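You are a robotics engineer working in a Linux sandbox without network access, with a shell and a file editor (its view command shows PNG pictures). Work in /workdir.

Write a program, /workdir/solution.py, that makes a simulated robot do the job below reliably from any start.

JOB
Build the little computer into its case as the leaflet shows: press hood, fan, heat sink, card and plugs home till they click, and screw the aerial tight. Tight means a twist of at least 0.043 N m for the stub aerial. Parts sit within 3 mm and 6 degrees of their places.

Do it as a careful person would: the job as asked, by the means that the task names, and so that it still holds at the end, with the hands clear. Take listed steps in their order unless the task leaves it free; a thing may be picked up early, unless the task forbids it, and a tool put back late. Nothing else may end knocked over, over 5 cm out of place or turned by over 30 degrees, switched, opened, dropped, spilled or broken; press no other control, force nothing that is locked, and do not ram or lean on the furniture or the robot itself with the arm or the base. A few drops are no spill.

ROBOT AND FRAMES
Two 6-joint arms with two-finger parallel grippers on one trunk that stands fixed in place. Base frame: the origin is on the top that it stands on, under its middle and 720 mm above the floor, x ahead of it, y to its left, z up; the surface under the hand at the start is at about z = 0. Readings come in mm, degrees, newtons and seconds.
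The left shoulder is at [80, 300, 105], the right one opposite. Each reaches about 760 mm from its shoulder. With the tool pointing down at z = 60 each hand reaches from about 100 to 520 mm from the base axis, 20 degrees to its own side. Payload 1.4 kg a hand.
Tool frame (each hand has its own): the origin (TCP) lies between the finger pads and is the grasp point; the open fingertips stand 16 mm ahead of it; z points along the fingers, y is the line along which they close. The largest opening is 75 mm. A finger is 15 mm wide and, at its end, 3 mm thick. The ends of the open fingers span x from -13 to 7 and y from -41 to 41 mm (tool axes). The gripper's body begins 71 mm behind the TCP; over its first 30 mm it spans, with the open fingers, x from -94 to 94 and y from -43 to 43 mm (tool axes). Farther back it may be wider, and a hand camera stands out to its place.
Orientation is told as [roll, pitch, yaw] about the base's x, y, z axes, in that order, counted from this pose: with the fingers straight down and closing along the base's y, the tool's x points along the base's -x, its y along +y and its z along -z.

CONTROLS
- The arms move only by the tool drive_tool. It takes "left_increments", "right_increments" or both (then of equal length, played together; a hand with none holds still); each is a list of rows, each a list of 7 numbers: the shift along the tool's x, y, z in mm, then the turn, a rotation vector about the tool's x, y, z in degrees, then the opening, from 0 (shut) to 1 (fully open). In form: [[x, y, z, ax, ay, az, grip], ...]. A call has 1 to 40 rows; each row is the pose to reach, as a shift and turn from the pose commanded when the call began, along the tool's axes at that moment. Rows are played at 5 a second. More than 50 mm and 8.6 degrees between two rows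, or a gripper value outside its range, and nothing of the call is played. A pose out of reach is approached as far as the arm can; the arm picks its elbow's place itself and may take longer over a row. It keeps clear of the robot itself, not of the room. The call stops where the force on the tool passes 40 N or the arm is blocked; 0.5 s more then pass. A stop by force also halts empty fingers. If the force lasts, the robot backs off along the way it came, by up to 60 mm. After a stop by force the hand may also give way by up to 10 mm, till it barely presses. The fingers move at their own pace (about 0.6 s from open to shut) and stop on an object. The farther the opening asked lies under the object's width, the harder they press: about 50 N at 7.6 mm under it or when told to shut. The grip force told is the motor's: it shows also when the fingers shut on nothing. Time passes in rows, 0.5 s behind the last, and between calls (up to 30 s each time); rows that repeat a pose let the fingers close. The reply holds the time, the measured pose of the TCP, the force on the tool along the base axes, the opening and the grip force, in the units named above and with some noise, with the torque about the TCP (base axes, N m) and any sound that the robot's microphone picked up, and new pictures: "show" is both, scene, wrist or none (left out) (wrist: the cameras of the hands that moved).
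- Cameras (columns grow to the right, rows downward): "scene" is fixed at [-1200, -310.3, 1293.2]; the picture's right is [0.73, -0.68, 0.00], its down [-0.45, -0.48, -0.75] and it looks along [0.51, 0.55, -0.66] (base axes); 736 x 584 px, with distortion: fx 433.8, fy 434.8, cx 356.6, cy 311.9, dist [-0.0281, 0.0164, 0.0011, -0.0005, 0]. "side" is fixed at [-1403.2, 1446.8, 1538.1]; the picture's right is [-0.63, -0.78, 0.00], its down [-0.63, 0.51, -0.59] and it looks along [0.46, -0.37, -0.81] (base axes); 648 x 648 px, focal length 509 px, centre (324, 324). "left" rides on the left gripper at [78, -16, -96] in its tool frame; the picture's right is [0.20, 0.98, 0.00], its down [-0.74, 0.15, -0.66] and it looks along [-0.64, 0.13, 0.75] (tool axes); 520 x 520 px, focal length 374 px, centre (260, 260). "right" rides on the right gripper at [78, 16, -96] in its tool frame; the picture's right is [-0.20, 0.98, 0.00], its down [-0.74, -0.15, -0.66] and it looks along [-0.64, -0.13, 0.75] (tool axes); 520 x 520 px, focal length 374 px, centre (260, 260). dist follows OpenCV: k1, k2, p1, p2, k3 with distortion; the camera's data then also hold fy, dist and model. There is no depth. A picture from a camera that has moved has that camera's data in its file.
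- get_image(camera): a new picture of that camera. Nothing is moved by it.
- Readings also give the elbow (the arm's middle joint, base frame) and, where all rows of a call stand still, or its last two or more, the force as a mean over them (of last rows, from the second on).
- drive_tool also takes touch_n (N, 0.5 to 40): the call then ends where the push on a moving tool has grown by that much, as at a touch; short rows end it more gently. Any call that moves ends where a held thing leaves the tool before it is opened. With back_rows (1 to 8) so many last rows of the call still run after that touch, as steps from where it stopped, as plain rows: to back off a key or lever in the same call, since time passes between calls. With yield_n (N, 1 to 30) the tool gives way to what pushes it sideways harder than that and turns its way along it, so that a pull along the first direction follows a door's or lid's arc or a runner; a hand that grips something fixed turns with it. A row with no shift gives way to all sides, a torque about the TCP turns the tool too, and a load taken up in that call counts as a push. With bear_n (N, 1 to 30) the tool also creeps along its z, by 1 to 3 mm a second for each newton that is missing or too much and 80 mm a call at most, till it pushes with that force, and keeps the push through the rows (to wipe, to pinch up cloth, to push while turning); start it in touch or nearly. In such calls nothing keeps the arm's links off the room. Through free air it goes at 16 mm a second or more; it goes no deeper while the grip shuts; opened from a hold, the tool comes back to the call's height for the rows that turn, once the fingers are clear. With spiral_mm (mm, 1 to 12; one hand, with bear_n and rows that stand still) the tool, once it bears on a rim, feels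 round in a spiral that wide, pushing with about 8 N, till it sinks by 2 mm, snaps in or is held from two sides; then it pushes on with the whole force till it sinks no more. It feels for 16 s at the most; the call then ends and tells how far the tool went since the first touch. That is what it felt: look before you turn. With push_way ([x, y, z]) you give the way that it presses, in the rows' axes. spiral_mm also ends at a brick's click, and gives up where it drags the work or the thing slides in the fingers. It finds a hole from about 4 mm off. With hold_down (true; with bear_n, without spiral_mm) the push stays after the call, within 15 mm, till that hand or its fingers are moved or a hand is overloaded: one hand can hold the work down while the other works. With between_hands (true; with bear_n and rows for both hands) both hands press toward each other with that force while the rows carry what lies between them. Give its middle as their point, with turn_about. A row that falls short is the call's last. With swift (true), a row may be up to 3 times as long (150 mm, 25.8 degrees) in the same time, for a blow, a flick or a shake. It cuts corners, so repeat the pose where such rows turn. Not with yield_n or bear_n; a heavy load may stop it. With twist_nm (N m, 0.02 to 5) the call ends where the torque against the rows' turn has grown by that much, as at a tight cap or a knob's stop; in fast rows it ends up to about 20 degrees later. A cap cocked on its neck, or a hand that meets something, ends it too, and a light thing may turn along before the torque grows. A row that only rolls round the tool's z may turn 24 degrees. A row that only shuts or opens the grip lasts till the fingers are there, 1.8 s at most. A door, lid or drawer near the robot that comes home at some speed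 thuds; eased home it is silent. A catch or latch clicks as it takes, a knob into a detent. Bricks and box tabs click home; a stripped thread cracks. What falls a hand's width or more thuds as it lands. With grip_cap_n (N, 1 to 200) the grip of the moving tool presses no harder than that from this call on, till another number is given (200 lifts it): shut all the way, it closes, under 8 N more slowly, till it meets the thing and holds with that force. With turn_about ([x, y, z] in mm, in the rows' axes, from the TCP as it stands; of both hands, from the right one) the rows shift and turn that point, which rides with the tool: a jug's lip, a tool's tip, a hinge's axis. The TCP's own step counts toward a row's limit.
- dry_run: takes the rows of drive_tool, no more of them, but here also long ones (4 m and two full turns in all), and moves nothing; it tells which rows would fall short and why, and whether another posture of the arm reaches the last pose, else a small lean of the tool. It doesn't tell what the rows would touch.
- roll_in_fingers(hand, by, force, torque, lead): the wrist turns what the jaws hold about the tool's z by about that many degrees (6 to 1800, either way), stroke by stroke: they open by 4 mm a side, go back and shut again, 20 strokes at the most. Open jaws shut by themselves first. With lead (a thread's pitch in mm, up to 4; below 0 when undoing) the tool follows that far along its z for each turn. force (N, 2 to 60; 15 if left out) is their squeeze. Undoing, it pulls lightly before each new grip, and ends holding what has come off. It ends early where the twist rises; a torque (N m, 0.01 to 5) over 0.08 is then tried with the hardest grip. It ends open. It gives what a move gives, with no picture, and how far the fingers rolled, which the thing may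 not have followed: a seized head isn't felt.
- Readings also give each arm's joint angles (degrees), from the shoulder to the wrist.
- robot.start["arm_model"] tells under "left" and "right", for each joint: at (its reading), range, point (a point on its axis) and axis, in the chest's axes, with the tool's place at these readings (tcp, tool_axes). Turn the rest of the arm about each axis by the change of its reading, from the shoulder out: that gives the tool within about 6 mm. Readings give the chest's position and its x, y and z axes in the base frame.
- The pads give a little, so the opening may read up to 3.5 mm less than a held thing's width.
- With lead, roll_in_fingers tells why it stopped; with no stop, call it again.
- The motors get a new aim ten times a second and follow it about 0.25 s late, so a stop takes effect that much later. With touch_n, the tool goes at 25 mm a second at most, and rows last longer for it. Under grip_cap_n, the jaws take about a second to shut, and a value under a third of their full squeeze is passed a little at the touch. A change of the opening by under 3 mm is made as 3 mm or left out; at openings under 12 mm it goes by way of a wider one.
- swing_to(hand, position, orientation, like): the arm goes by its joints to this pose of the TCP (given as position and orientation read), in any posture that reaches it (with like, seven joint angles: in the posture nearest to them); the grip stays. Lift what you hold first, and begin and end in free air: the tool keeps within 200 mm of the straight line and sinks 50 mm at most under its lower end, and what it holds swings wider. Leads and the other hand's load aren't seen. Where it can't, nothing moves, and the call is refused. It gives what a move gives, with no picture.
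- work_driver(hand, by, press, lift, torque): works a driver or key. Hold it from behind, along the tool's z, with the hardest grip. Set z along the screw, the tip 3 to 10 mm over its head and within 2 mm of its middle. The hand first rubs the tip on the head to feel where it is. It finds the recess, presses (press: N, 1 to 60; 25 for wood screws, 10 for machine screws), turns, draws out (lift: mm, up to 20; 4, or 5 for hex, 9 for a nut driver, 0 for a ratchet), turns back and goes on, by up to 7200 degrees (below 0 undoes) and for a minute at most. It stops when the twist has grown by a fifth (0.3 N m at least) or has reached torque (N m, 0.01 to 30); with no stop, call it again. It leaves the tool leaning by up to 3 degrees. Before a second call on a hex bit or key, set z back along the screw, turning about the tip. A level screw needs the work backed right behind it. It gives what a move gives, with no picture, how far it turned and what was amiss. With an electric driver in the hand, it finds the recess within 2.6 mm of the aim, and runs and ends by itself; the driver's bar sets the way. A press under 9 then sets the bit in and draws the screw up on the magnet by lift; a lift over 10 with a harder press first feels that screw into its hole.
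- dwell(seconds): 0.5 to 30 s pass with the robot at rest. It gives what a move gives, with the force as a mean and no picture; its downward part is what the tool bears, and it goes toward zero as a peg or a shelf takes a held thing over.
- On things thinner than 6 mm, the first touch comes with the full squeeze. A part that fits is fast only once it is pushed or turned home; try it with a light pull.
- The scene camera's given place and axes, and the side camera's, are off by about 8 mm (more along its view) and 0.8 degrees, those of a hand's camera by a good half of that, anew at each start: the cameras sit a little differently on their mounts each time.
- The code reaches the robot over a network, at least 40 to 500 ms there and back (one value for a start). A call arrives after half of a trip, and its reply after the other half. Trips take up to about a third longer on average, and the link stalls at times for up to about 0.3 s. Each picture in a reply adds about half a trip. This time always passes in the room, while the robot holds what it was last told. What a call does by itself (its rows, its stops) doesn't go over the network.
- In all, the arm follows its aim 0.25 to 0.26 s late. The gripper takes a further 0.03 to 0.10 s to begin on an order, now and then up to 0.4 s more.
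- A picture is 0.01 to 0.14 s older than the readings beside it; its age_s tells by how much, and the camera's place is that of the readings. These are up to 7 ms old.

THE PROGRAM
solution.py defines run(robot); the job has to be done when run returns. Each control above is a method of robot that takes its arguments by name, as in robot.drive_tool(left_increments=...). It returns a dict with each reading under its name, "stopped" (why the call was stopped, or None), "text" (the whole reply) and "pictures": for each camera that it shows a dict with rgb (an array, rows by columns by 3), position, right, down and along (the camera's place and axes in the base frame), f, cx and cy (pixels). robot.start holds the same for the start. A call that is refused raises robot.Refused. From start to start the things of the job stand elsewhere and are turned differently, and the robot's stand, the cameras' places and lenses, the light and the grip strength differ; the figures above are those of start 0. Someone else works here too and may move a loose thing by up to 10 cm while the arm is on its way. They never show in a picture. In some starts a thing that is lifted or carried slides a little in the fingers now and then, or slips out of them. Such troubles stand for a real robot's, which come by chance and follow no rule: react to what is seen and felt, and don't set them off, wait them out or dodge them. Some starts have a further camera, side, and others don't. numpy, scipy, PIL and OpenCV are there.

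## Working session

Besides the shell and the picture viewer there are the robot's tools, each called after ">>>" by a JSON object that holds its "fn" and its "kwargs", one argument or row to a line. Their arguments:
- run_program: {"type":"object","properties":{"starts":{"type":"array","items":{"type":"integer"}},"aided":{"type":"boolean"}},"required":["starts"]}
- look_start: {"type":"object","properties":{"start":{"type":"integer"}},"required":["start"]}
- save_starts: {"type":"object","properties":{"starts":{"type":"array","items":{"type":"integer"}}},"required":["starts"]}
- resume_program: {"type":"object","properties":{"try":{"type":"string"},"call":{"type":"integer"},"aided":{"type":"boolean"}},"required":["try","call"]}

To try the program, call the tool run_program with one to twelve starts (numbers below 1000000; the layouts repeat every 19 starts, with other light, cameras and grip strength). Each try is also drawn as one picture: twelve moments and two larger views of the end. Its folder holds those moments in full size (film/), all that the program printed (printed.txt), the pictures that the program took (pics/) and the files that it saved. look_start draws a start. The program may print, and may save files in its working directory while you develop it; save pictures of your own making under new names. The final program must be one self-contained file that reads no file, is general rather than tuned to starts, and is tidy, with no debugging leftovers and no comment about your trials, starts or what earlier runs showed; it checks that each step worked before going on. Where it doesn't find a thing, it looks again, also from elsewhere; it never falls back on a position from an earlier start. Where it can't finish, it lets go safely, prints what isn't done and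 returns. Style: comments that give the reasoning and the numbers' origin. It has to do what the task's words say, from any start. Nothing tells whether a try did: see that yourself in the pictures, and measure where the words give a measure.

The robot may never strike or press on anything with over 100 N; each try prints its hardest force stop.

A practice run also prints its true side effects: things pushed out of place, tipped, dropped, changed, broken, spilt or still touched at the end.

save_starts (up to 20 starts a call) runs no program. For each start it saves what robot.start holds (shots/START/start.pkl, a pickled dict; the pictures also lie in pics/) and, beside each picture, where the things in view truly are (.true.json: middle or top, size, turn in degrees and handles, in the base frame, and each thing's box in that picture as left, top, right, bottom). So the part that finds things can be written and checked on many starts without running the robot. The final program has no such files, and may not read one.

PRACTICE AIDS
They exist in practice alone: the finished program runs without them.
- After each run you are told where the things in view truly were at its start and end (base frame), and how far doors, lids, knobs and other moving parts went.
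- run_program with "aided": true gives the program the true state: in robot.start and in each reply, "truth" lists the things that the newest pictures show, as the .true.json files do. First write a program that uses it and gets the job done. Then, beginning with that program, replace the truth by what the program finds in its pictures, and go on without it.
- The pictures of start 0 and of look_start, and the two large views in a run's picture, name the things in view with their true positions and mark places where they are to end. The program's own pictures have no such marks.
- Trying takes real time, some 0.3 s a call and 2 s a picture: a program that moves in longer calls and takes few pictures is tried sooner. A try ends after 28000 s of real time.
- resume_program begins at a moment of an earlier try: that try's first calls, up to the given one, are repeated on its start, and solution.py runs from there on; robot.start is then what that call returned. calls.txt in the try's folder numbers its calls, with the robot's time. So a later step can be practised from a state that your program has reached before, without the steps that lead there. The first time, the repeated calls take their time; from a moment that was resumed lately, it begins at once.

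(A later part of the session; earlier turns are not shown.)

```bash
cd /workdir; wc -l src/*; ls dev; ls runs | tail -20
```

```text
   113 src/p0_head.py
   238 src/p1_shapes.py
   200 src/p2_vision.py
   323 src/p3_arm.py
   335 src/p4_cell.py
   189 src/p5_find.py
   172 src/p5z_seek.py
   227 src/p6_plan.py
   420 src/p7_job.py
  2217 total
Run 016: built-in spiral (3 mm, 8 N) does not move the part at all (friction). Misses land flat: fan 5.0, card 5.1, aerial ~6.2, plugs ~10. Radial drift in straight descents = J3/J4 out of step + slip after contact -> final descent by shoulder (J2) alone.
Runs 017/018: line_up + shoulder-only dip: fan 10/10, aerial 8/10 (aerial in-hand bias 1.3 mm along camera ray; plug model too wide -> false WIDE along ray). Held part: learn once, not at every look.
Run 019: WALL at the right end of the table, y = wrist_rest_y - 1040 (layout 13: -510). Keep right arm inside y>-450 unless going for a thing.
__pycache__
_e.py
_t.py
_t2.py
arm0.py
ba.py
ba_case base.pkl
ba_case hood.pkl
ba_computer board.pkl
ba_cooling fan.pkl
ba_heat sink.pkl
ba_plug holder.pkl
ba_servo card.pkl
bias.py
build.py
crops.py
drop_names.txt
drops.pkl
drops.py
ed.py
feas.py
fing.pkl
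fing.py
fits.py
hooks.py
kerr.py
kerr2.py
kin.py
lag.py
lay.txt
lg.sh
m1.py
main.py
old_p6.txt
ovs.py
pm.py
probe.py
probe2.py
probe3.py
probe4.py
probe5.py
rec.py
rp.py
rplug.py
seek1.py
seek2.py
shape.py
sheet.py
src_027
src_030
stiff.py
surveys
sv.py
viz.py
031_start235
031_start236
031_start237
031_start238
031_start239
031_start240
031_start241
031_start242
031_start243
031_start244
031_start245
031_start246
032_start247
033_start247
034_start248
034_start249
034_start250
034_start251
034_start253
034_start254
```

```bash
cd /workdir; cat src/p7_job.py
```

```text
# ---------------------------------------------------------------------------------------------
# The job.

class Job(Planner):
    # Where to aim in turn, in the tool's x and y, if a part that looks lined up does not go in.
    # Its place in the fingers is least sure along x, toward the camera.
    ASIDES = ((0, 0), (0, 0), (1, 0), (-1, 0), (0, 0.9), (0, -0.9), (1.9, 0), (-1.9, 0), (1, 1), (-1, -1), (1, -1), (-1, 1))

    def __init__(self, robot):
        super().__init__(robot)
        self.origin = None  # what the held part was taken from, and its pose there
        self.tight = False

    def seat_of(self, plan):
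        return self.belief.where(plan.host) @ plan.seat

    def over(self, side, goal, rise, slant=False, **options):
        self.park(OTHER[side])
        self.travel(side, self.above(side, goal, rise, slant), show="wrist", **options)

    def behold(self, side, name):
        """Measures a part and what it stands on; one of the two must be seen."""
        names = self.hosts(name) + [name]
        if not any(self.look(side, *names)):
            raise self.lose(name)

    # --- Taking a part.

    def straddle(self, part, hold):
        """Brings the open fingers down on both sides of the part."""
        side, arm, belief = hold.side, self.arms[hold.side], self.belief
        # The fingers line up just over the part's top, where a landing's swing touches nothing.
        rise, slant, hindered = self.clearing(part, hold, belief.where(part.name)), self.is_loose(part), 0
        self.over(side, belief.where(part.name) @ hold.grasp, rise, slant, grip=(hold.width + self.SPARE) / WIDEST)
        for i in range(10):
            self.behold(side, part.name)
            hover = self.reach(side, raised(belief.where(part.name) @ hold.grasp, rise, slant), lean=25, margin=5)
            error = diff(belief.tool_at(side, hover), belief.where(side))
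            print("  hover", error.round(2), arm.surprise.round(2))  #D
            if norm(error[:2]) > 1.8 + 0.2 * i or abs(error[2]) > 3 + 0.2 * i or norm(error[3:]) > 1.8 + 0.2 * i:
                self.land(side, hover, slant, show="wrist")
                continue
            for j in range(3):
                self.glide(side, belief.where(part.name) @ hold.grasp, show="wrist")
                self.behold(side, part.name)
                error = diff(belief.where(part.name) @ hold.grasp, belief.where(side))
                print("  down", error.round(2), arm.surprise.round(2), arm.reply[side + "_ft_force"])  #D
                if norm(error[:2]) < 2.6 + 0.4 * j + 0.1 * i and abs(error[2]) < 2.5 + 0.6 * j and norm(error[3:]) < 4:
                    return
                if norm(error[:3]) > (5 if j else 8) or abs(error[1]) > 5:  # the hand stands on something
                    hindered += 1
                    break
            self.withdraw(side, part.name)
            if hindered > 1:
                break
        raise Trouble(f"the fingers do not get round the {part.name}")

    def check_grip(self, side):
        """The pads give, so the opening reads up to 3.5 mm less than the part's width."""
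        opening = self.arms[side].opening
        if not self.hold.width - 4.2 < opening < self.hold.width + 3.5:
            raise Trouble(f"the fingers stand {opening} mm apart, for a part of {self.hold.width}")

    def check_hold(self, plan):
        self.check_grip(plan.hold.side)
        if norm(diff(plan.hold.grasp, self.present_hold().grasp)[3:]) > 8:
            raise Slid(f"the {self.held[plan.hold.side]} has turned in the fingers")

    def pick(self, part, hold):
        side, arm, belief = hold.side, self.arms[hold.side], self.belief
        self.hold = hold
        self.straddle(part, hold)
        self.origin = belief.parent[part.name], belief.local[part.name]
        arm.drive([arm.aim] * 2, grip=0, grip_cap_n=200, show="wrist")
        if arm.opening < 1 and self.look(side, part.name) == [False]:
            self.fall(part.name)
        self.check_grip(side)
        belief.attach(part.name, side)
        self.held[side] = part.name
        self.fallen.discard(part.name)
        self.stir(part.name, self.CLOSING)
        self.look(side, part.name)
        self.glide(side, raised(belief.where(side), 25, self.origin[0] == "table"), show="wrist")
        self.check_grip(side)
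        self.look(side, part.name)
        print("  lifted", arm.opening, diff(inv(hold.grasp), belief.local[part.name]).round(2), arm.surprise.round(2))  #D

    def stir(self, name, spread):
        self.belief.loosen(name, self.in_fingers(name, spread))
        self.stirred.add(name)

    # --- Putting it in.

    def offset(self, part, plan):
        """Looks how far the part is from its seat, in the seat's axes; also tells whether both were seen."""
        side, root = plan.hold.side, self.root(plan.host)
        around = [name for name in ("hood", root, "board") if name == root or root == "base" and name in self.seated]
        self.check_grip(side)
        *place, load = self.look(side, *around, part.name)
        if False in place and True not in place:
            raise self.lose(root)
        self.check_hold(plan)
        error = diff(self.seat_of(plan), self.belief.where(part.name))
        print("  offset", part.name, error.round(2), place, load, self.arms[side].surprise.round(2), self.arms[side].reply[side + "_ft_force"], self.arms[side].reply["time_s"])  #D
        return error, any(place) and load is not False

    def line_up(self, part, plan, aside):
        """Brings the held part to hang where the shoulder alone will swing it onto its place, and
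        returns its height. Each landing scatters by about 0.6 mm, so it is repeated until one is good."""
        side, arm, belief = plan.hold.side, self.arms[plan.hold.side], self.belief
        hover, low, unseen = part.lead + self.HOVER, False, 0
        for i in range(16):
            (error, seen), local = self.offset(part, plan), belief.local[part.name]
            goal = flat(*belief.where(side)[:2, :2] @ aside) @ self.seat_of(plan) @ flat(z=part.lead)
            passing = flat(*belief.where(plan.host)[:2, :2] @ part.inward) @ goal
            miss = diff(goal, belief.tool_at(side, arm.swing(arm.joints, local[:3, 3], error[2] - part.lead)) @ local)
            if part.turns == ROUND:
                miss[5] = 0
            print("  miss", miss.round(2))  #D
            if seen and norm(miss[:2]) < part.play + 0.04 * i and abs(error[2] - hover) < 3 and norm(miss[3:]) < 1.2 + 0.08 * i:
                return error[2]
            unseen += not seen
            if unseen > 3:
                raise Trouble(f"the {part.name} and its place are not both in view")
            # The first landing at a new place may be 5 mm off, so it keeps clear of everything;
            # a part that has come to rest on something, or is not seen, goes back up there.
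            if low:
                ready = error[2] < hover + 3.5 and arm.push() < 6
            else:
                ready = error[2] < part.clear + 6 and norm(diff(passing, belief.where(part.name))[:2]) < 2.5 + 0.15 * i
            if seen and ready:
                joints = arm.swing(self.reach(side, (goal if low else passing) @ inv(local), 3, 3), local[:3, 3], -self.HOVER)
            else:
                joints = self.reach(side, flat(z=part.clear - part.lead) @ passing @ inv(local), 8, 4)
            low = seen and ready
            self.land(side, joints, show="wrist")
        raise Trouble(f"the {part.name} does not come to hang over its place")

    def touched(self, plan):
        """A touch may shift the base or the holder on the table."""
        if plan.host != "table":
            self.belief.loosen(self.root(plan.host), (0.3, 0.3, 0.02, 0.02, 0.02, 0.2))

    def dip(self, plan, drop):
        """Lowers the held part by the shoulder alone: several joints would not keep in step. Where
        it meets something, each mm that is left over presses with about 0.7 N."""
        side, arm = plan.hold.side, self.arms[plan.hold.side]
        rows = [arm.swing(arm.aimed(), self.foot(side), d) for d in np.linspace(0, drop, int(drop / 3) + 2)[1:]]
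        self.bear(side, rows + rows[-1:] * 2, show="wrist")
        self.touched(plan)

    def lower(self, plan, height):
        """Sinks the held part to this height over its seat at 20 mm a second, and lets it bear with about 4 N."""
        side, arm = plan.hold.side, self.arms[plan.hold.side]
        local = self.belief.local[self.held[side]]
        rows = self.line_to(side, flat(z=height - 1) @ self.seat_of(plan) @ inv(local), 4)
        self.bear(side, rows + [rows[-1] + arm.load(rows[-1], local[:3, 3], 3)] * 3, show="wrist")
        self.touched(plan)

    def press(self, plan):
        """Presses the held part straight down, harder and harder, until something clicks.
        Push fits need up to 24 N; the gears' give costs a tenth of what is asked."""
        side, arm = plan.hold.side, self.arms[plan.hold.side]
        clicks, start = arm.clicks, arm.joints
        for low, high in ((4, 20), (20, 27), (27, 34)):
            loads = [arm.load(start, self.foot(side), force) for force in (*np.linspace(low, high, 5)[1:], high, high)]
            self.bear(side, [start + load + arm.LAG * np.clip(load, -1, 1) for load in loads])
            print("  press", high, arm.reply[side + "_ft_force"], (arm.joints - start).round(1))  #D
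            if arm.clicks > clicks or arm.reply["stopped"]:
                break
        self.touched(plan)
        self.stir(self.held[side], self.PRESSED)

    def relax(self, side):
        """Takes the push off, or the hand would plunge when it lets go."""
        for _ in range(3):
            self.bear(side, [self.arms[side].joints] * 2, show="wrist")
            print("  relaxed", self.arms[side].reply[side + "_ft_force"])  #D
            if self.arms[side].push() < 6:
                break

    def insert(self, part, plan):
        """Puts the held part on its pins, socket or stud, and presses it till it clicks."""
        side, arm, belief = plan.hold.side, self.arms[plan.hold.side], self.belief
        snaps, rest = (part.clicks, part.rest) if plan.host == part.host else (False, 0)
        self.check_hold(plan)
        self.over(side, self.seat_of(plan) @ self.present_hold().grasp, part.clear)
        clicks = arm.clicks
        # Seen from low down, a slim upright part measures up to 1.3 mm further from the camera than it is.
        eye = carry(plan.hold.grasp, belief.local[side + " eye"][:3, 3])
        bias = np.interp(np.degrees(np.arctan2(eye[2], norm(eye[:2]))), (45, 66), (1.3, 0)) * (part.name in IN_HOLDER)
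        for aside in np.array(self.ASIDES) - (bias, 0):
            height = self.line_up(part, plan, aside)
            self.dip(plan, height - part.lead + 6)
            error, _ = self.offset(part, plan)
            print("  DIPPED", part.name, aside, error.round(1))  #D
            if error[2] < part.caught and norm(error[:2]) < 4:
                if part.lead > 6 and error[2] > rest + 1.5:
                    self.lower(plan, rest)
                if snaps and arm.clicks == clicks:
                    self.press(plan)
                self.relax(side)
                if snaps and arm.clicks > clicks:
                    return
                # A click may go unheard. Short of it a part stands 3 mm high or more, so one that is seen down is home.
                error, seen = self.offset(part, plan)
                if error[2] < rest + 2 and (seen or not snaps):
                    return
            print("RETRY", part.name)  #D
            self.glide(side, flat(z=part.clear - error[2]) @ belief.where(side), show="wrist")
        raise Trouble(f"the {part.name} does not go in")

    # --- Letting go.

    def withdraw(self, side, name):
        """Draws the open fingers up clear of the part."""
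        tool, top = self.belief.where(side), PARTS[name].shape.heights(self.belief.where(name))[1]
        self.glide(side, raised(tool, top + 15 - carry(tool, TIPS)[2], self.is_loose(PARTS[name])), show="wrist")

    def release(self, side, host):
        arm, belief, name = self.arms[side], self.belief, self.held[side]
        belief.attach(name, host)
        belief.loosen(name, self.play_of(name) / 4)
        self.held[side] = None
        arm.drive([arm.aim] * 2, grip=(self.hold.width + 7) / WIDEST)
        self.withdraw(side, name)

    def settle(self, part, plan):
        """Lets go of a part that is home. One that has clicked is fast; the others must be seen to stay."""
        side, home = plan.hold.side, plan.seat @ flat(z=part.rest)
        self.seated.append(part.name)
        self.release(side, part.host)
        seen = self.look(side, *self.hosts(part.name), part.name)[-1]
        error = diff(home, self.belief.local[part.name])
        print("  settled", part.name, seen, error.round(1))  #D
        if not part.clicks and (seen is False or norm(error[:3]) > 3 or norm(error[3:5 if part.turns == ROUND else 6]) > 6):
            self.seated.remove(part.name)
            if seen is False:
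                self.fall(part.name)
            raise Trouble(f"the {part.name} has not stayed in its place")
        self.belief.put(part.name, part.host, home, (0.3, 0.3, 0.2, 0.3, 0.3, 0.4))

    def stand(self, part, plan):
        """Brings the held part down on the table."""
        side, belief = plan.hold.side, self.belief
        self.check_hold(plan)
        self.over(side, plan.seat @ self.present_hold().grasp, 25)
        for height in (25, 14):
            self.look(side, part.name)
            self.check_hold(plan)
            self.land(side, self.reach(side, flat(z=height) @ plan.seat @ self.present_hold().grasp), show="wrist")
        # With nothing else in view the table's height is in doubt by some mm, so the part is felt down.
        for depth in (2, 6, 10):
            self.lower(plan, -depth)
            print("  set down", depth, diff(self.seat_of(plan), belief.where(part.name)).round(1), self.arms[side].push())  #D
            if belief.where(part.name)[2, 3] > plan.seat[2, 3] - depth:
                break
        self.relax(side)

    def set_down(self, part, plan):
        """Leaves the held part on the table, or back in the holder."""
        (self.stand if plan.host == "table" else self.insert)(part, plan)
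        self.release(plan.hold.side, plan.host)
        if plan.host == "table" and tilt_of(plan.seat) > 4:
            self.fall(part.name)
        elif plan.host == "table":
            self.stand_on_table(part.name, self.belief.where(part.name), 5)
            self.merits[part.name] = self.FOUND

    # --- The aerial.

    def round_aerial(self, side, yaw):
        """A hold 2 mm further from the fingers' straight edge than usual: once tight, the aerial tends to roll off it."""
        return Hold(side, flat(0, 0, PARTS["aerial"].holds[0][2] + 2, yaw) @ DOWN @ pose((2, 0, 0) - TIPS), 10.8)

    def stroke_room(self):
        """The hand, and the yaws from and to which it can best turn round the aerial: up to 160 degrees."""
        at, options = self.belief.where("aerial"), []
        for side in self.arms:
            eases = [self.ease(PARTS["aerial"], self.round_aerial(side, yaw), at, 0, self.SPARE, self.EASY) for yaw in range(0, 360, 20)] * 2
            for first, count in itertools.product(range(18), range(2, 9)):
                least = min(eases[first:first + count + 1])
                if least > -np.inf:
                    options.append((count + least / 4, side, 20 * (first + count), 20 * first))
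        if not options:
            raise Trouble("no hand can turn round the aerial")
        return max(options)[1:]

    def stroke(self, side, grasps, squeeze):
        """One stroke clockwise with a light push, and back with open fingers. Returns the twist at
        its end, or None if the fingers have come off; with no squeeze, that is the wrist's own friction."""
        arm, belief = self.arms[side], self.belief
        poses = [belief.where("aerial") @ grasp for grasp in grasps]
        if squeeze:
            arm.drive([arm.aim] * 2, grip=0, grip_cap_n=squeeze)
            self.check_grip(side)
        whole = self.bear(side, [row + arm.load(row, TIPS, 3 * bool(squeeze)) for row in self.rows_through(side, poses[1:])])
        twist = arm.reply[side + "_wrist_torque"][2] if whole and arm.opening > self.hold.width - 2.5 else None
        print("  stroke", squeeze, twist, arm.opening, arm.reply[side + "_ft_force"])  #D
        self.bear(side, [arm.joints])
        arm.drive([arm.aim] * 2, grip=(self.hold.width + 11) / WIDEST)
        rows = self.rows_through(side, poses[-2::-1])
        self.play(side, rows, rows[-1:] * 3, show="wrist")
        belief.loosen("aerial", (0.1, 0.1, 0.4, 0.3, 0.3, 0))
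        self.look(side, "base", "hood", "aerial")
        print("  back", diff(poses[0], belief.where(side)).round(1), arm.surprise.round(2), belief.local["aerial"][:3, 3].round(1))  #D
        return twist

    def screw(self):
        """Turns the aerial down stroke by stroke; its thread has three turns. The fingers limit the
        twist: squeezing with about 24 N they slip on it at some 0.12 N m, far under what strips it."""
        side, start, end = self.stroke_room()
        grasps = [self.round_aerial(side, yaw).grasp for yaw in np.linspace(start, end, int(np.ceil((start - end) / 7)) + 1)]
        self.hold = self.round_aerial(side, start)
        self.straddle(PARTS["aerial"], self.hold)
        # The wrist's friction is 0.035 N m as a rule, and each reading scatters by 0.015. So two of
        # the last three strokes must show well over the 0.043 that is asked.
        friction, twists = max(self.stroke(side, grasps, 0) or 0, 0.035), []
        for turned in range(0, 8 * 360, start - end):
            twist = self.stroke(side, grasps, 20 if turned < 6 * 360 else 40)
            twists += [] if twist is None else [twist - friction]
            if len(twists) > 1 and min(twists[-1], max(twists[-3:-1])) > 0.075:
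                self.tight = True
                break
        self.withdraw(side, "aerial")
        print("SCREWED", turned, friction, np.round(twists, 2))  #D
        if not self.tight:
            raise Trouble("the aerial does not get tight")

    # --- From the first look to the last.

    def begin(self):
        for side in self.arms:
            self.see_fingers(side, self.picture(side))
        for side in self.arms:
            self.play(side, [self.PARKED])
        self.survey()
        self.robot.mark(self, "surveyed")  #D

    def advance(self, part):
        """Brings one part from wherever it is into its place."""
        for _ in range(6):
            self.locate(part.name)
            if part.name in self.seated:
                break
            plan = self.choose(part)
            print("PLAN", part.name, plan.hold.side, plan.hold.width, round(plan.hold.lean), plan.host, round(plan.merit, 1), *(["tilt", round(tilt_of(plan.seat))] if tilt_of(plan.seat) > 1 else []))  #D
            if part.name not in self.held.values():
                self.pick(part, plan.hold)
                self.robot.mark(self, part.name[:4] + "_picked")  #D
            if plan.host == "table":
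                self.set_down(part, plan)
            else:
                self.insert(part, plan)
                self.settle(part, plan)
                self.robot.mark(self, part.name[:4] + "_done")  #D
        if part.name not in self.seated:
            raise Trouble(f"the {part.name} finds no place to be taken from")
        if part.name == "aerial":
            self.screw()

    def recover(self, keep):
        """Gets the hands out of trouble: up into free air, and empty unless they keep their load."""
        for side, arm in self.arms.items():
            name = self.held[side]
            arm.steady()
            if name:
                arm.drive([arm.aim] * 3)  # fingers that have lost their part take a moment to shut
                if arm.opening < self.hold.width - 4.2:
                    self.held[side] = None
                    self.fall(name)
                    self.robot.mark(self, "dropped")  #D
            elif self.hold and self.hold.side == side and arm.grip < 0.01 < arm.opening - 1:
                arm.drive([arm.aim] * 2, grip=(self.hold.width + self.SPARE) / WIDEST)
            tool = self.belief.where(side)
            if tool[2, 3] < 135:
                self.play(side, self.leg(side, arm.joints, 140))
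            if self.held[side] and not keep:
                self.set_down(PARTS[name], Plan(0, self.present_hold(), *self.origin))

    def install(self, part):
        self.hold, self.failed, trouble = None, [], None
        for _ in range(12):
            try:
                if trouble:
                    self.recover(keep=isinstance(trouble, (Missing, Slid)))
                return self.advance(part)
            except Lost:
                raise
            except Trouble as new:
                print(f"Trouble with the {part.name}: {new}.")
                trouble = new
                if self.hold and not isinstance(new, (Missing, Slid)):
                    self.failed.append(self.hold)
        raise Trouble(f"the {part.name} has failed twelve times")

    def finish(self):
        """Leaves the hands empty and clear, as far as that can be done safely."""
        for action in (lambda: self.recover(keep=False), lambda: self.park("left"), lambda: self.park("right")):
            try:
                action()
            except Trouble as trouble:
                print(f"While clearing the hands: {trouble}.")


def run(robot):
    job = Job(robot)
    parts = [part for part in PARTS.values() if part.host]
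    try:
        job.begin()
        for part in parts:
            job.install(part)
    except Trouble as trouble:
        print(f"Giving up: {trouble}.")
    job.finish()
    undone = [f"the {part.name} is not in its place" for part in parts if part.name not in job.seated]
    undone += [] if job.tight else ["the aerial is not tight"]
    print("Not done: " + "; ".join(undone) + "." if undone else "Done: all parts are in, and the aerial is tight.")
```

```bash
cd /workdir; cat src/p5z_seek.py src/p6_plan.py
```

```text
# ---------------------------------------------------------------------------------------------
# Finding a part that has fallen: it may lie any way up, or lean on something.

class Search:
    """One picture, searched for a part in any pose. Poses are to the camera."""

    def __init__(self, picture, eye, part, others):
        self.picture, self.eye, self.part, self.shape, self.others = picture, eye, part, part.shape, others
        self.colours = [picture.likeness(colour) for colour in COLOURS[part.name]]

    def hidden(self, points, things):
        return np.any([shape.hides(inv(at)[:3, 3], carry(inv(at), points), 2) for shape, at, _ in things], 0)

    def weight(self, at, pixels):
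        """What a match of the edges is worth: more for long edges with the right colours between them,
        less for a pose in the air or in the table, and little for one behind or inside another thing."""
        inner = carry(at, 0.4 * self.shape.middle + 0.6 * self.shape.sparse)
        tints = np.concatenate([self.picture.sample(colour, self.picture.project(inner)[None]) for colour in self.colours])
        tint = min(tints.max(0).mean() + 0.1, 0.6) * (1 + tints.max(1).min()) / 2
        grounded = np.interp(self.shape.heights(self.eye @ at)[0], (-25, -5, 5, 50), (0.5, 1, 1, 0.7))
        hidden = self.hidden(carry(at, self.shape.middle[None]), self.others[:-1]).any()
        return np.sqrt(pixels) * tint * grounded * (0.3 if hidden else 1)

    def evidence(self, fit):
        return (fit.score - 0.3) * self.weight(fit.at, fit.pixels) if fit.score else 0.0

    def rate(self, at, reach):
        k = self.picture.visible(self.shape, at, self.others)
        votes, at = self.picture.slide(self.shape, at, np.diag([1, 1, 1, 1e-6, 1e-6, 1e-6]), k, reach, 80)
        return votes * self.weight(at, self.picture.lines(self.shape, at, k)[3].sum()), at

    def patches(self):
        """The places up to 330 mm away, on the table or on a known thing, that show one of the part's colours."""
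        pixels, half = dots(*(range(10, size - 5, 10) for size in self.picture.size)), min(self.shape.high - self.shape.low) / 2
        rays = np.c_[(pixels - self.picture.centre) / self.picture.focal, np.ones(len(pixels))]
        points = rays * ((half - self.eye[2, 3]) / np.minimum(rays @ self.eye[2, :3], -0.2))[:, None]
        likeness = self.picture.sample(cv2.blur(np.max(self.colours, 0), (15, 15)), pixels[None])[0]
        likeness *= (norm(points) < 330) & ~self.hidden(points, self.others[-1:])
        while likeness.max() > 0.4:
            near = norm(points - points[likeness.argmax()]) < max(self.shape.radius, 25)
            nearer = np.outer(np.arange(1, 0.6, -0.02), np.average(points, 0, likeness * near))
            yield carry(self.eye, nearer[self.hidden(nearer, self.others).argmin()]) - (0, 0, half)
            likeness *= ~near

    def lying(self):
        """The part flat on the table on each of its faces, at yaws that move its ends by about 5 mm."""
        distinct, stride = 360 // len(self.part.turns), min(int(300 / self.shape.radius), 12)
        faces = [(pose(turn=(tilt, 0, 0)), distinct) for tilt in (0, 180)]
        faces += [(pose(turn=(90, 0, 0)) @ flat(yaw=roll), 360) for roll in range(0, distinct, 90)]
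        return [flat(yaw=yaw) @ self.shape.resting(face) for face, yaws in faces for yaw in range(0, yaws, stride)]

    def leaders(self, rated, count):
        """The best few poses that differ from each other."""
        kept, middle = [], pose(self.shape.middle)
        for merit, at in sorted(rated, key=lambda pair: -pair[0]):
            if len(kept) < count and all((norm(diff(other @ middle, at @ middle).reshape(2, 3)) > (6, 12)).any() for _, other in kept):
                kept.append((merit, at))
        return kept

    def best(self):
        """Slides each flat pose over each patch; the best are tilted in ever finer steps, and then fitted."""
        lying, turns = self.lying(), [unit(np.array(turn)) for turn in itertools.product((-1, 0, 1), repeat=3) if any(turn)]
        rated = [self.rate(inv(self.eye) @ pose(place) @ at, int(15 + self.shape.radius)) for place in self.patches() for at in lying]
        for angle, count in ((14, 8), (10, 6), (5, 5), (2.5, 4)):
            rated = self.leaders(rated, count)
            for _, at in list(rated):
                middle = carry(at, self.shape.middle)
                rated += [self.rate(move @ at, 8) for move in [about(middle, angle * turn) for turn in turns] + [pose(middle * s) for s in (-0.05, 0.05)]]
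        fits = [self.near(at, 2, 5) for _, at in self.leaders(rated, 4)]
        self.fits = sorted(fits + [NO_FIT], key=lambda fit: -self.evidence(fit))  #D
        return max(fits, key=self.evidence, default=NO_FIT)

    def near(self, at, shift, turn):
        """The best fit within about so many mm and degrees of a pose."""
        ray, to_origin = np.r_[unit(inv(at)[:3, 3] - self.shape.middle), 0, 0, 0], adjoint(pose(self.shape.middle))
        cov = np.diag(np.repeat([shift ** 2, turn ** 2], 3)) + 36 * np.outer(ray, ray)
        return self.picture.search(self.shape, at, to_origin @ cov @ to_origin.T, self.others)


class Seeker(Finder):
    SIGN = 2.3  # the least evidence that is worth a second look; true sightings give 2.7 to 12

    def middle_of(self, name):
        return carry(self.belief.where(name), PARTS[name].shape.middle)

    def lay(self, name, at):
        """Takes a part to lie at about this pose: on the table, unless it is clearly higher."""
        if PARTS[name].turns == ROUND:  # with its x level, as the fingers must close
            at = at @ flat(yaw=np.degrees(np.arctan2(-at[2, 0], at[2, 1])))
        low = PARTS[name].shape.heights(at)[0]
        self.belief.put(name, "table", flat(z=0 if low > 7 else -low) @ at, np.zeros(6))
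        self.belief.loosen(name, self.on_table(name, (8, 8, 6 if low > 7 else 2.5, 6, 6, 6)))
        self.fallen.add(name)

    def fall(self, name):
        """Notes that a part has got away from where it was."""
        self.lay(name, flat(*self.middle_of(name)[:2]) @ PARTS[name].shape.resting(pose(turn=(90, 0, 0))))
        self.merits[name] = 0.0

    def peer(self, point, turn):
        """Brings a hand to look at a point, turned so far from the way its arm points. Returns which, or None."""
        outward = {side: point[:2] - arm.points[0, :2] for side, arm in self.arms.items()}
        for side, height, lean in itertools.product(sorted(outward, key=lambda side: norm(outward[side])), (110, 160), (0, 15, 30, -15, 45)):
            bearing = np.degrees(np.arctan2(*outward[side][::-1]))
            try:
                joints = self.reach(side, flat(*point[:2], 0, bearing) @ pose(turn=(0, -lean, 0)) @ flat(z=height, yaw=turn) @ DOWN, 2, 3)
                if not self.is_free(side, [joints], 40, True):
                    continue
                self.park(OTHER[side])
                stops = self.route(side, joints)
            except Trouble:
                continue
            self.play(side, stops, [joints] * 2, grip=1, show="wrist")
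            return side
        return None

    def examine(self, name, point, turn):
        """Searches a view of this point, and any sign of the part from two more sides: one view may
        mistake its ends. Returns the pose that all views bear out best, after the sum of their evidence."""
        searches, guesses = [], []
        for aside in (turn, 65, -65):
            side = self.peer(point, aside)
            if side:
                search = Search(self.picture(side), self.belief.where(side + " eye"), PARTS[name], self.hiders(side, name))
                fit = search.best()
                self.robot.spotted(search, fit)  #D
                searches.append(search)
                if search.evidence(fit) > self.SIGN:
                    guesses.append(search.eye @ fit.at)
            if not guesses:
                return 0.0, None
            point = carry(guesses[0], PARTS[name].shape.middle)
        sums = [sum(search.evidence(search.near(inv(search.eye) @ at, 4, 4)) for search in searches) * 3 / max(len(searches), 2) for at in guesses]
        print("  examined", np.round(sums, 1), [(carry(at, PARTS[name].shape.middle).round(), round(tilt_of(at))) for at in guesses])  #D
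        return max(sums), guesses[np.argmax(sums)]

    def seek(self, name, turn):
        """Looks for a part from close by, in rings round its last place; a fall takes it up to 250 mm."""
        last, (right, left), best = self.middle_of(name)[:2], self.span(100), (0.0, None)
        rings = np.clip(last + np.r_[circle(220, 6, turn), circle(440, 12, turn)], (100, right), (480, left))
        for i, point in enumerate([last, *rings]):
            best = max(best, self.examine(name, point, turn), key=lambda found: found[0])
            # Clear evidence ends the search at once; weaker must stay the best for a while.
            if best[0] > max(10.5 - 0.4 * i, 3.2 * self.SIGN):
                break
        else:
            return
        self.lay(name, best[1])
        for aside in (65, -65):
            side = self.peer(self.middle_of(name), aside)
            if side:
                self.look(side, name)
        self.merits[name], at = self.FOUND, self.belief.where(name)
        print("FOUND", name, self.middle_of(name).round(), round(tilt_of(at)), PARTS[name].shape.heights(at)[0].round(1), self.robot.truth(name))  #D
        if tilt_of(at) < 4 and at[2, 3] < 5:
            self.stand_on_table(name, at, 5)

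    def locate(self, name):
        """Looks for the part and the base while one of them is missing: by turns all over the
        table and round the part's last place. A fallen part is most likely there."""
        for attempt in range(6):
            missing = [thing for thing in ("base", self.root(name)) if not self.merits[thing] and thing not in self.held.values()]
            if not missing:
                return
            if attempt == 5:
                raise Lost(f"the {missing[0]} is nowhere to be seen")
            if missing == [name] and name in self.known() and (name not in PATTERNS or (name in self.fallen) != attempt % 2):
                self.seek(name, (0, 30, -30)[attempt % 3])
            else:
                self.survey()


# ---------------------------------------------------------------------------------------------
# Choosing a hand and a hold.

@dataclass(eq=False)
class Hold:
    side: str
    grasp: np.ndarray  # the tool in the part's frame
    width: float

    @property
    def lean(self):
        """The angle between the fingers and the part's way down."""
        return 180 - tilt_of(self.grasp)

    def hand(self, spare=0):
        return hand_shape(min(round(self.width + spare), 75))


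@dataclass
class Plan:
    merit: float
    hold: Hold
    host: str         # what the part is put on ...
    seat: np.ndarray  # ... and where


class Planner(Seeker):
    EASY = 12.0   # the slack that leaves nothing to wish for, where a part has to be lined up
    SPARE = 14    # how much wider than a part the fingers open to take it
    HOVER = 4.5   # how far over its pins, socket or stud a part is lined up
    LEANING = 0.2  # the ease that a degree of lean costs, in taking and again in pressing
    # A closer look may change the joints' angles by up to this much; the arm should have room for most of it.
    SWAY = np.array([(a, 0, 0, 0, b, 0) for a in (1.3, -1.3) for b in (2.5, -2.5)]
                    + [(0, 1.3, 2, 2.5, 0, 0), (0, -1.3, 2, 2.5, 0, 0), (0, 1.3, -2, -2.5, 0, 0)])

    def __init__(self, robot):
        super().__init__(robot)
        self.hold = None  # the last one that was taken
        self.failed = []  # the holds that went wrong with the present part

    def holds(self, part):
        # Beyond 35 degrees of lean the gripper's body or its camera would come down on the table.
        for side, (x, y, z, yaw, width), flip, lean in itertools.product(self.arms, part.holds, HALVES, (0, 10, -10, 20, -20, 28, -28, 35, -35)):
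            # A leaning finger's end dips by half its width times the sine.
            tips = flat(x, y, z + 6.3 * abs(np.sin(np.radians(lean))), yaw + flip)
            yield Hold(side, tips @ DOWN @ pose(turn=(0, lean, 0)) @ pose(-TIPS), width)

    def rescues(self, part, at):
        """The holds from any side, for a part that lies at this pose. Low ones just touch what it lies on."""
        floor = part.shape.heights(at)[0] - 0.5
        for (x, y, z, yaw, width), flip, lean in itertools.product(part.holds, HALVES, range(-175, 180, 7)):
            tool = at @ flat(x, y, z + 6, yaw + flip) @ DOWN @ pose(turn=(0, lean, 0)) @ pose(-PADS)
            sunk = max(floor - carry(tool, TIPS + level(oblong(12.6, width + self.SPARE), 0, 0))[:, 2].min(), 0)
            holds = [Hold(side, inv(at) @ raised(tool, sunk), width) for side in self.arms]
            hand = holds[0].hand(self.SPARE)
            if tilt_of(tool) > 125 and sunk < 8 and gap(hand, holds[0].grasp, part.shape, np.eye(4), 2) > 1:
                yield from holds

    def present_hold(self):
        return Hold(self.hold.side, inv(self.belief.local[self.held[self.hold.side]]), self.hold.width)

    def blame(self, hold):
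        """What speaks against a hold because it, or one like it, has gone wrong."""
        return sum(np.interp(norm(diff(old.grasp, hold.grasp)[3:]), (0, 40), (7, 0)) for old in self.failed if old.side == hold.side)

    def ease(self, part, hold, at, rise, spare, enough=6.0):
        """How well the hand stands with the part at this pose, and rise over it: 0 at best, and minus
        infinity where it cannot. It wants enough slack in each joint (degrees) and half as much room (mm)."""
        arm, tool, least = self.arms[hold.side], at @ hold.grasp, enough
        hands = hold.hand(), hold.hand(spare)
        if hands[1].heights(tool)[0] < min(part.shape.heights(at)[0], 0) - 1.5:
            return -np.inf
        for up in (rise, 0):
            joints = self.belief.joints_for(hold.side, raised(tool, up))
            least = min(least, arm.slack(joints) - 1)
            if least <= 0:
                return -np.inf
        least = min(least, (158 - joints[2]) / 3)  # a tightly folded arm is near its own stand
        least = min(least, 2 * min(gap(hand, tool, *other, 8) for other in self.obstacles([part.name]) for hand in hands) - 1)
        # The map takes shadows for things too, so it only speaks against a pose, and rules none out.
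        return least - enough - 0.4 * max(self.intrusion(carry(tool, hands[1].sparse)) + 8, 0) if least > 0 else -np.inf

    def hidden(self, part, hold, at):
        """The share of the held part that other things hide from the hand's camera at this pose."""
        eye, points = (at @ hold.grasp @ self.belief.local[hold.side + " eye"])[:3, 3], carry(at, part.shape.sparse)
        return np.any([other.hides(carry(inv(m), eye), carry(inv(m), points)) for other, m in self.obstacles([part.name])], 0).mean()

    def is_loose(self, part):
        return self.belief.parent[part.name] == "table"

    def clearing(self, part, hold, at):
        """How far the hand must rise from a hold for its fingers to be 8 mm over the part at this pose."""
        return part.shape.heights(at)[1] + 8 - carry(at @ hold.grasp, TIPS)[2]

    def gets_there(self, hold, at, rise, slant, sway):
        """Asks the arm whether it can come to work on a part at this pose, and from rise over it.
        Only the arm knows how near it comes to its own stand, the mast and the other arm."""
        side, arm, goal = hold.side, self.arms[hold.side], at @ hold.grasp

        def passes(stops, way=()):
            return arm.passes([arm.forward(q) for q in arm.through([arm.aimed()] + stops, 150, 25) + list(way)])

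        try:
            top, hover = self.above(side, goal, rise, slant), self.reach(side, raised(goal, rise, slant), 25, 5)
            way = np.vstack([hover, hover + sway * self.SWAY, self.reach(side, goal) + sway * self.SWAY])
            way = np.clip(way, arm.limits[0] + 1, arm.limits[1] - 1)
            # A route takes long to find, so first the straight way is tried, if it is open.
            return (passes([top], way) or not passes([top])) and passes(self.route(side, top), way)
        except Trouble:
            return False

    def takes(self, part):
        """The holds by which the part can be taken as it stands, with their merits, the best first."""
        if part.name in self.held.values():
            return [(0.0, self.present_hold())]
        at = self.belief.where(part.name)
        holds = self.rescues(part, at) if part.name in self.fallen else self.holds(part)
        takes = [(self.ease(part, hold, at, 20, self.SPARE) - self.LEANING * hold.lean - self.blame(hold), hold) for hold in holds]
        return sorted((take for take in takes if take[0] > -np.inf), key=lambda take: -take[0])

    def seatings(self, part, takes):
        """The plans that put the part in its place by one of these holds, the best first."""
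        plans = []
        for (merit, hold), turn in itertools.product([take for take in takes if take[1].lean < 45], part.turns):
            seat = flat(*part.seat, turn)
            ease = self.ease(part, hold, self.belief.where(part.host) @ seat, part.clear, 6, self.EASY)
            if ease > -np.inf:
                hidden = self.hidden(part, hold, self.belief.where(part.host) @ flat(z=part.clear) @ seat)
                plans.append(Plan(merit + ease - self.LEANING * hold.lean - 20 * hidden, hold, part.host, seat))
        return sorted(plans, key=lambda plan: -plan.merit)

    def rest_for(self, part, hold):
        """The most upright attitude in which this hold can set the part on the table. None if, let go
        so, it would not tip onto its foot, or from upside down at least onto its side."""
        shape, tilt = part.shape, tilt_of(self.belief.where(part.name))
        foot = np.abs(shape.points[shape.points[:, 2] < 0.5, :2]).max(0).min()
        most = 0.7 * np.degrees(np.arctan2(foot, shape.middle[2])) if tilt < 103 else min(tilt - 15, 110)
        for angle in sorted(range(-180, 180, 3), key=abs):
            at = shape.resting(pose(turn=angle * hold.grasp[:3, 1]))
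            if abs(angle) > most and part.name not in self.held.values():
                break
            if hold.hand(7).heights(at @ hold.grasp)[0] > -1:
                return at
        return None

    def free_spots(self, part, rest):
        """Places and yaws on the table with 15 mm of bare table round the part resting so, the nearest first."""
        things, spots = self.obstacles([part.name]), dots(range(120, 461, 30), np.arange(*self.span(40), 30))
        spots = spots[norm(np.abs(spots) - (60, 300)) > 170]
        size = np.ptp(carry(rest, part.shape.points), axis=0) + 30
        floor = level(dots(*(np.linspace(-s / 2, s / 2, int(s / 8) + 2) for s in size[:2])), (0, 0), 0)
        for spot, yaw in itertools.product(spots[np.argsort(norm(spots - self.middle_of(part.name)[:2]))], range(0, 360, 30)):
            at = flat(*spot, 0, yaw)
            if self.intrusion(carry(at, floor)) < 0 and all(gap(part.shape, at @ rest, *other, 20) >= 20 for other in things):
                yield at

    def relays(self, part, firsts, seconds, rest):
        """Plans that set the part down by one of the first holds, where it comes to rest so that
        one of the second holds can take it; each with that hold and pose. They come as the spots do, the
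        easy ones at once and the others at the end."""
        others = []
        for spot in self.free_spots(part, rest) if firsts and seconds else ():
            puts = [(self.ease(part, hold, spot @ at, 25, 7), merit, hold, spot @ at) for merit, hold, at in firsts]
            puts = [put for put in puts if put[0] > -5]
            takes = [(self.ease(part, hold, spot @ rest, 20, self.SPARE), merit, hold) for merit, hold in seconds if puts]
            for (put, merit, hold, at), (take, second_merit, second) in itertools.product(puts, takes):
                relay = Plan(merit + put + take + second_merit, hold, "table", at), second, spot @ rest
                if relay[0].merit > firsts[0][0] + seconds[0][0] - 1:
                    yield relay
                elif take > -5:
                    others.append(relay)
        yield from sorted(others, key=lambda other: -other[0].merit)

    def best_plan(self, part, sway):
        """A wrist rolls only 118 degrees each way, so a part that fits one way round may have to be
        set down and taken again; that is also worth it for much more ease. A fallen part is taken
        with a lean toward its top and set down with the opposite lean, which turns it by up to 90 degrees."""
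        here = self.belief.where(part.name)

        @functools.cache
        def can_take(hold):
            return self.held[hold.side] or self.gets_there(hold, here, self.clearing(part, hold, here), self.is_loose(part), sway)

        def can_put(plan):
            return self.gets_there(plan.hold, self.belief.where(plan.host) @ plan.seat, part.clear, False, sway)

        def first(count, items, test):
            return list(itertools.islice(filter(test, items), count))

        takes = self.takes(part)
        direct = next((plan for plan in self.seatings(part, takes) if can_take(plan.hold) and can_put(plan)), None)
        if direct and (direct.merit > -10 or part.name in IN_HOLDER):
            return direct
        rest, seconds = part.shape.resting(np.eye(4)), []
        firsts = first(3, (take + (self.rest_for(part, take[1]),) for take in takes), lambda take: take[2] is not None and can_take(take[1]))
        if firsts:
            seatings = self.seatings(part, [(-self.LEANING * hold.lean, hold) for hold in self.holds(part)])
            seconds = [(plan.merit, plan.hold) for plan in first(4, seatings, can_put)]
        elif part.name in self.fallen:  # no hand can lean far enough here, so it is laid elsewhere first
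            rest = part.shape.resting(here)
            firsts = first(3, (take + (rest,) for take in takes), lambda take: can_take(take[1]))
            rescues = [hold for hold in self.rescues(part, rest) if hold.hand().heights(rest @ hold.grasp)[0] > -1.5]
            seconds = [(0.0, hold) for hold in first(8, sorted(rescues, key=lambda hold: hold.lean), lambda hold: self.rest_for(part, hold) is not None)]
        for relay, second, at in itertools.islice(self.relays(part, firsts, seconds, rest), 40):
            if direct and relay.merit < direct.merit + 4:
                break
            if can_put(relay) and self.gets_there(second, at, self.clearing(part, second, at), True, sway):
                return relay
        return direct

    def choose(self, part):
        for side in self.arms:
            self.park(side)
        best = None
        for sway, cost in ((0.7, 0), (0.35, 3), (0.1, 7)):
            plan = self.best_plan(part, sway)
            if plan and (not best or plan.merit - cost > best.merit):
                best = Plan(plan.merit - cost, plan.hold, plan.host, plan.seat)
                print("SWAY", sway)  #D
            if best and best.merit > -12 - cost:
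                break
        if best:
            return best
        why = f"no hand can bring the {part.name} to its place"
        raise Trouble(why) if part.name in self.held.values() else self.lose(part.name, why)
```

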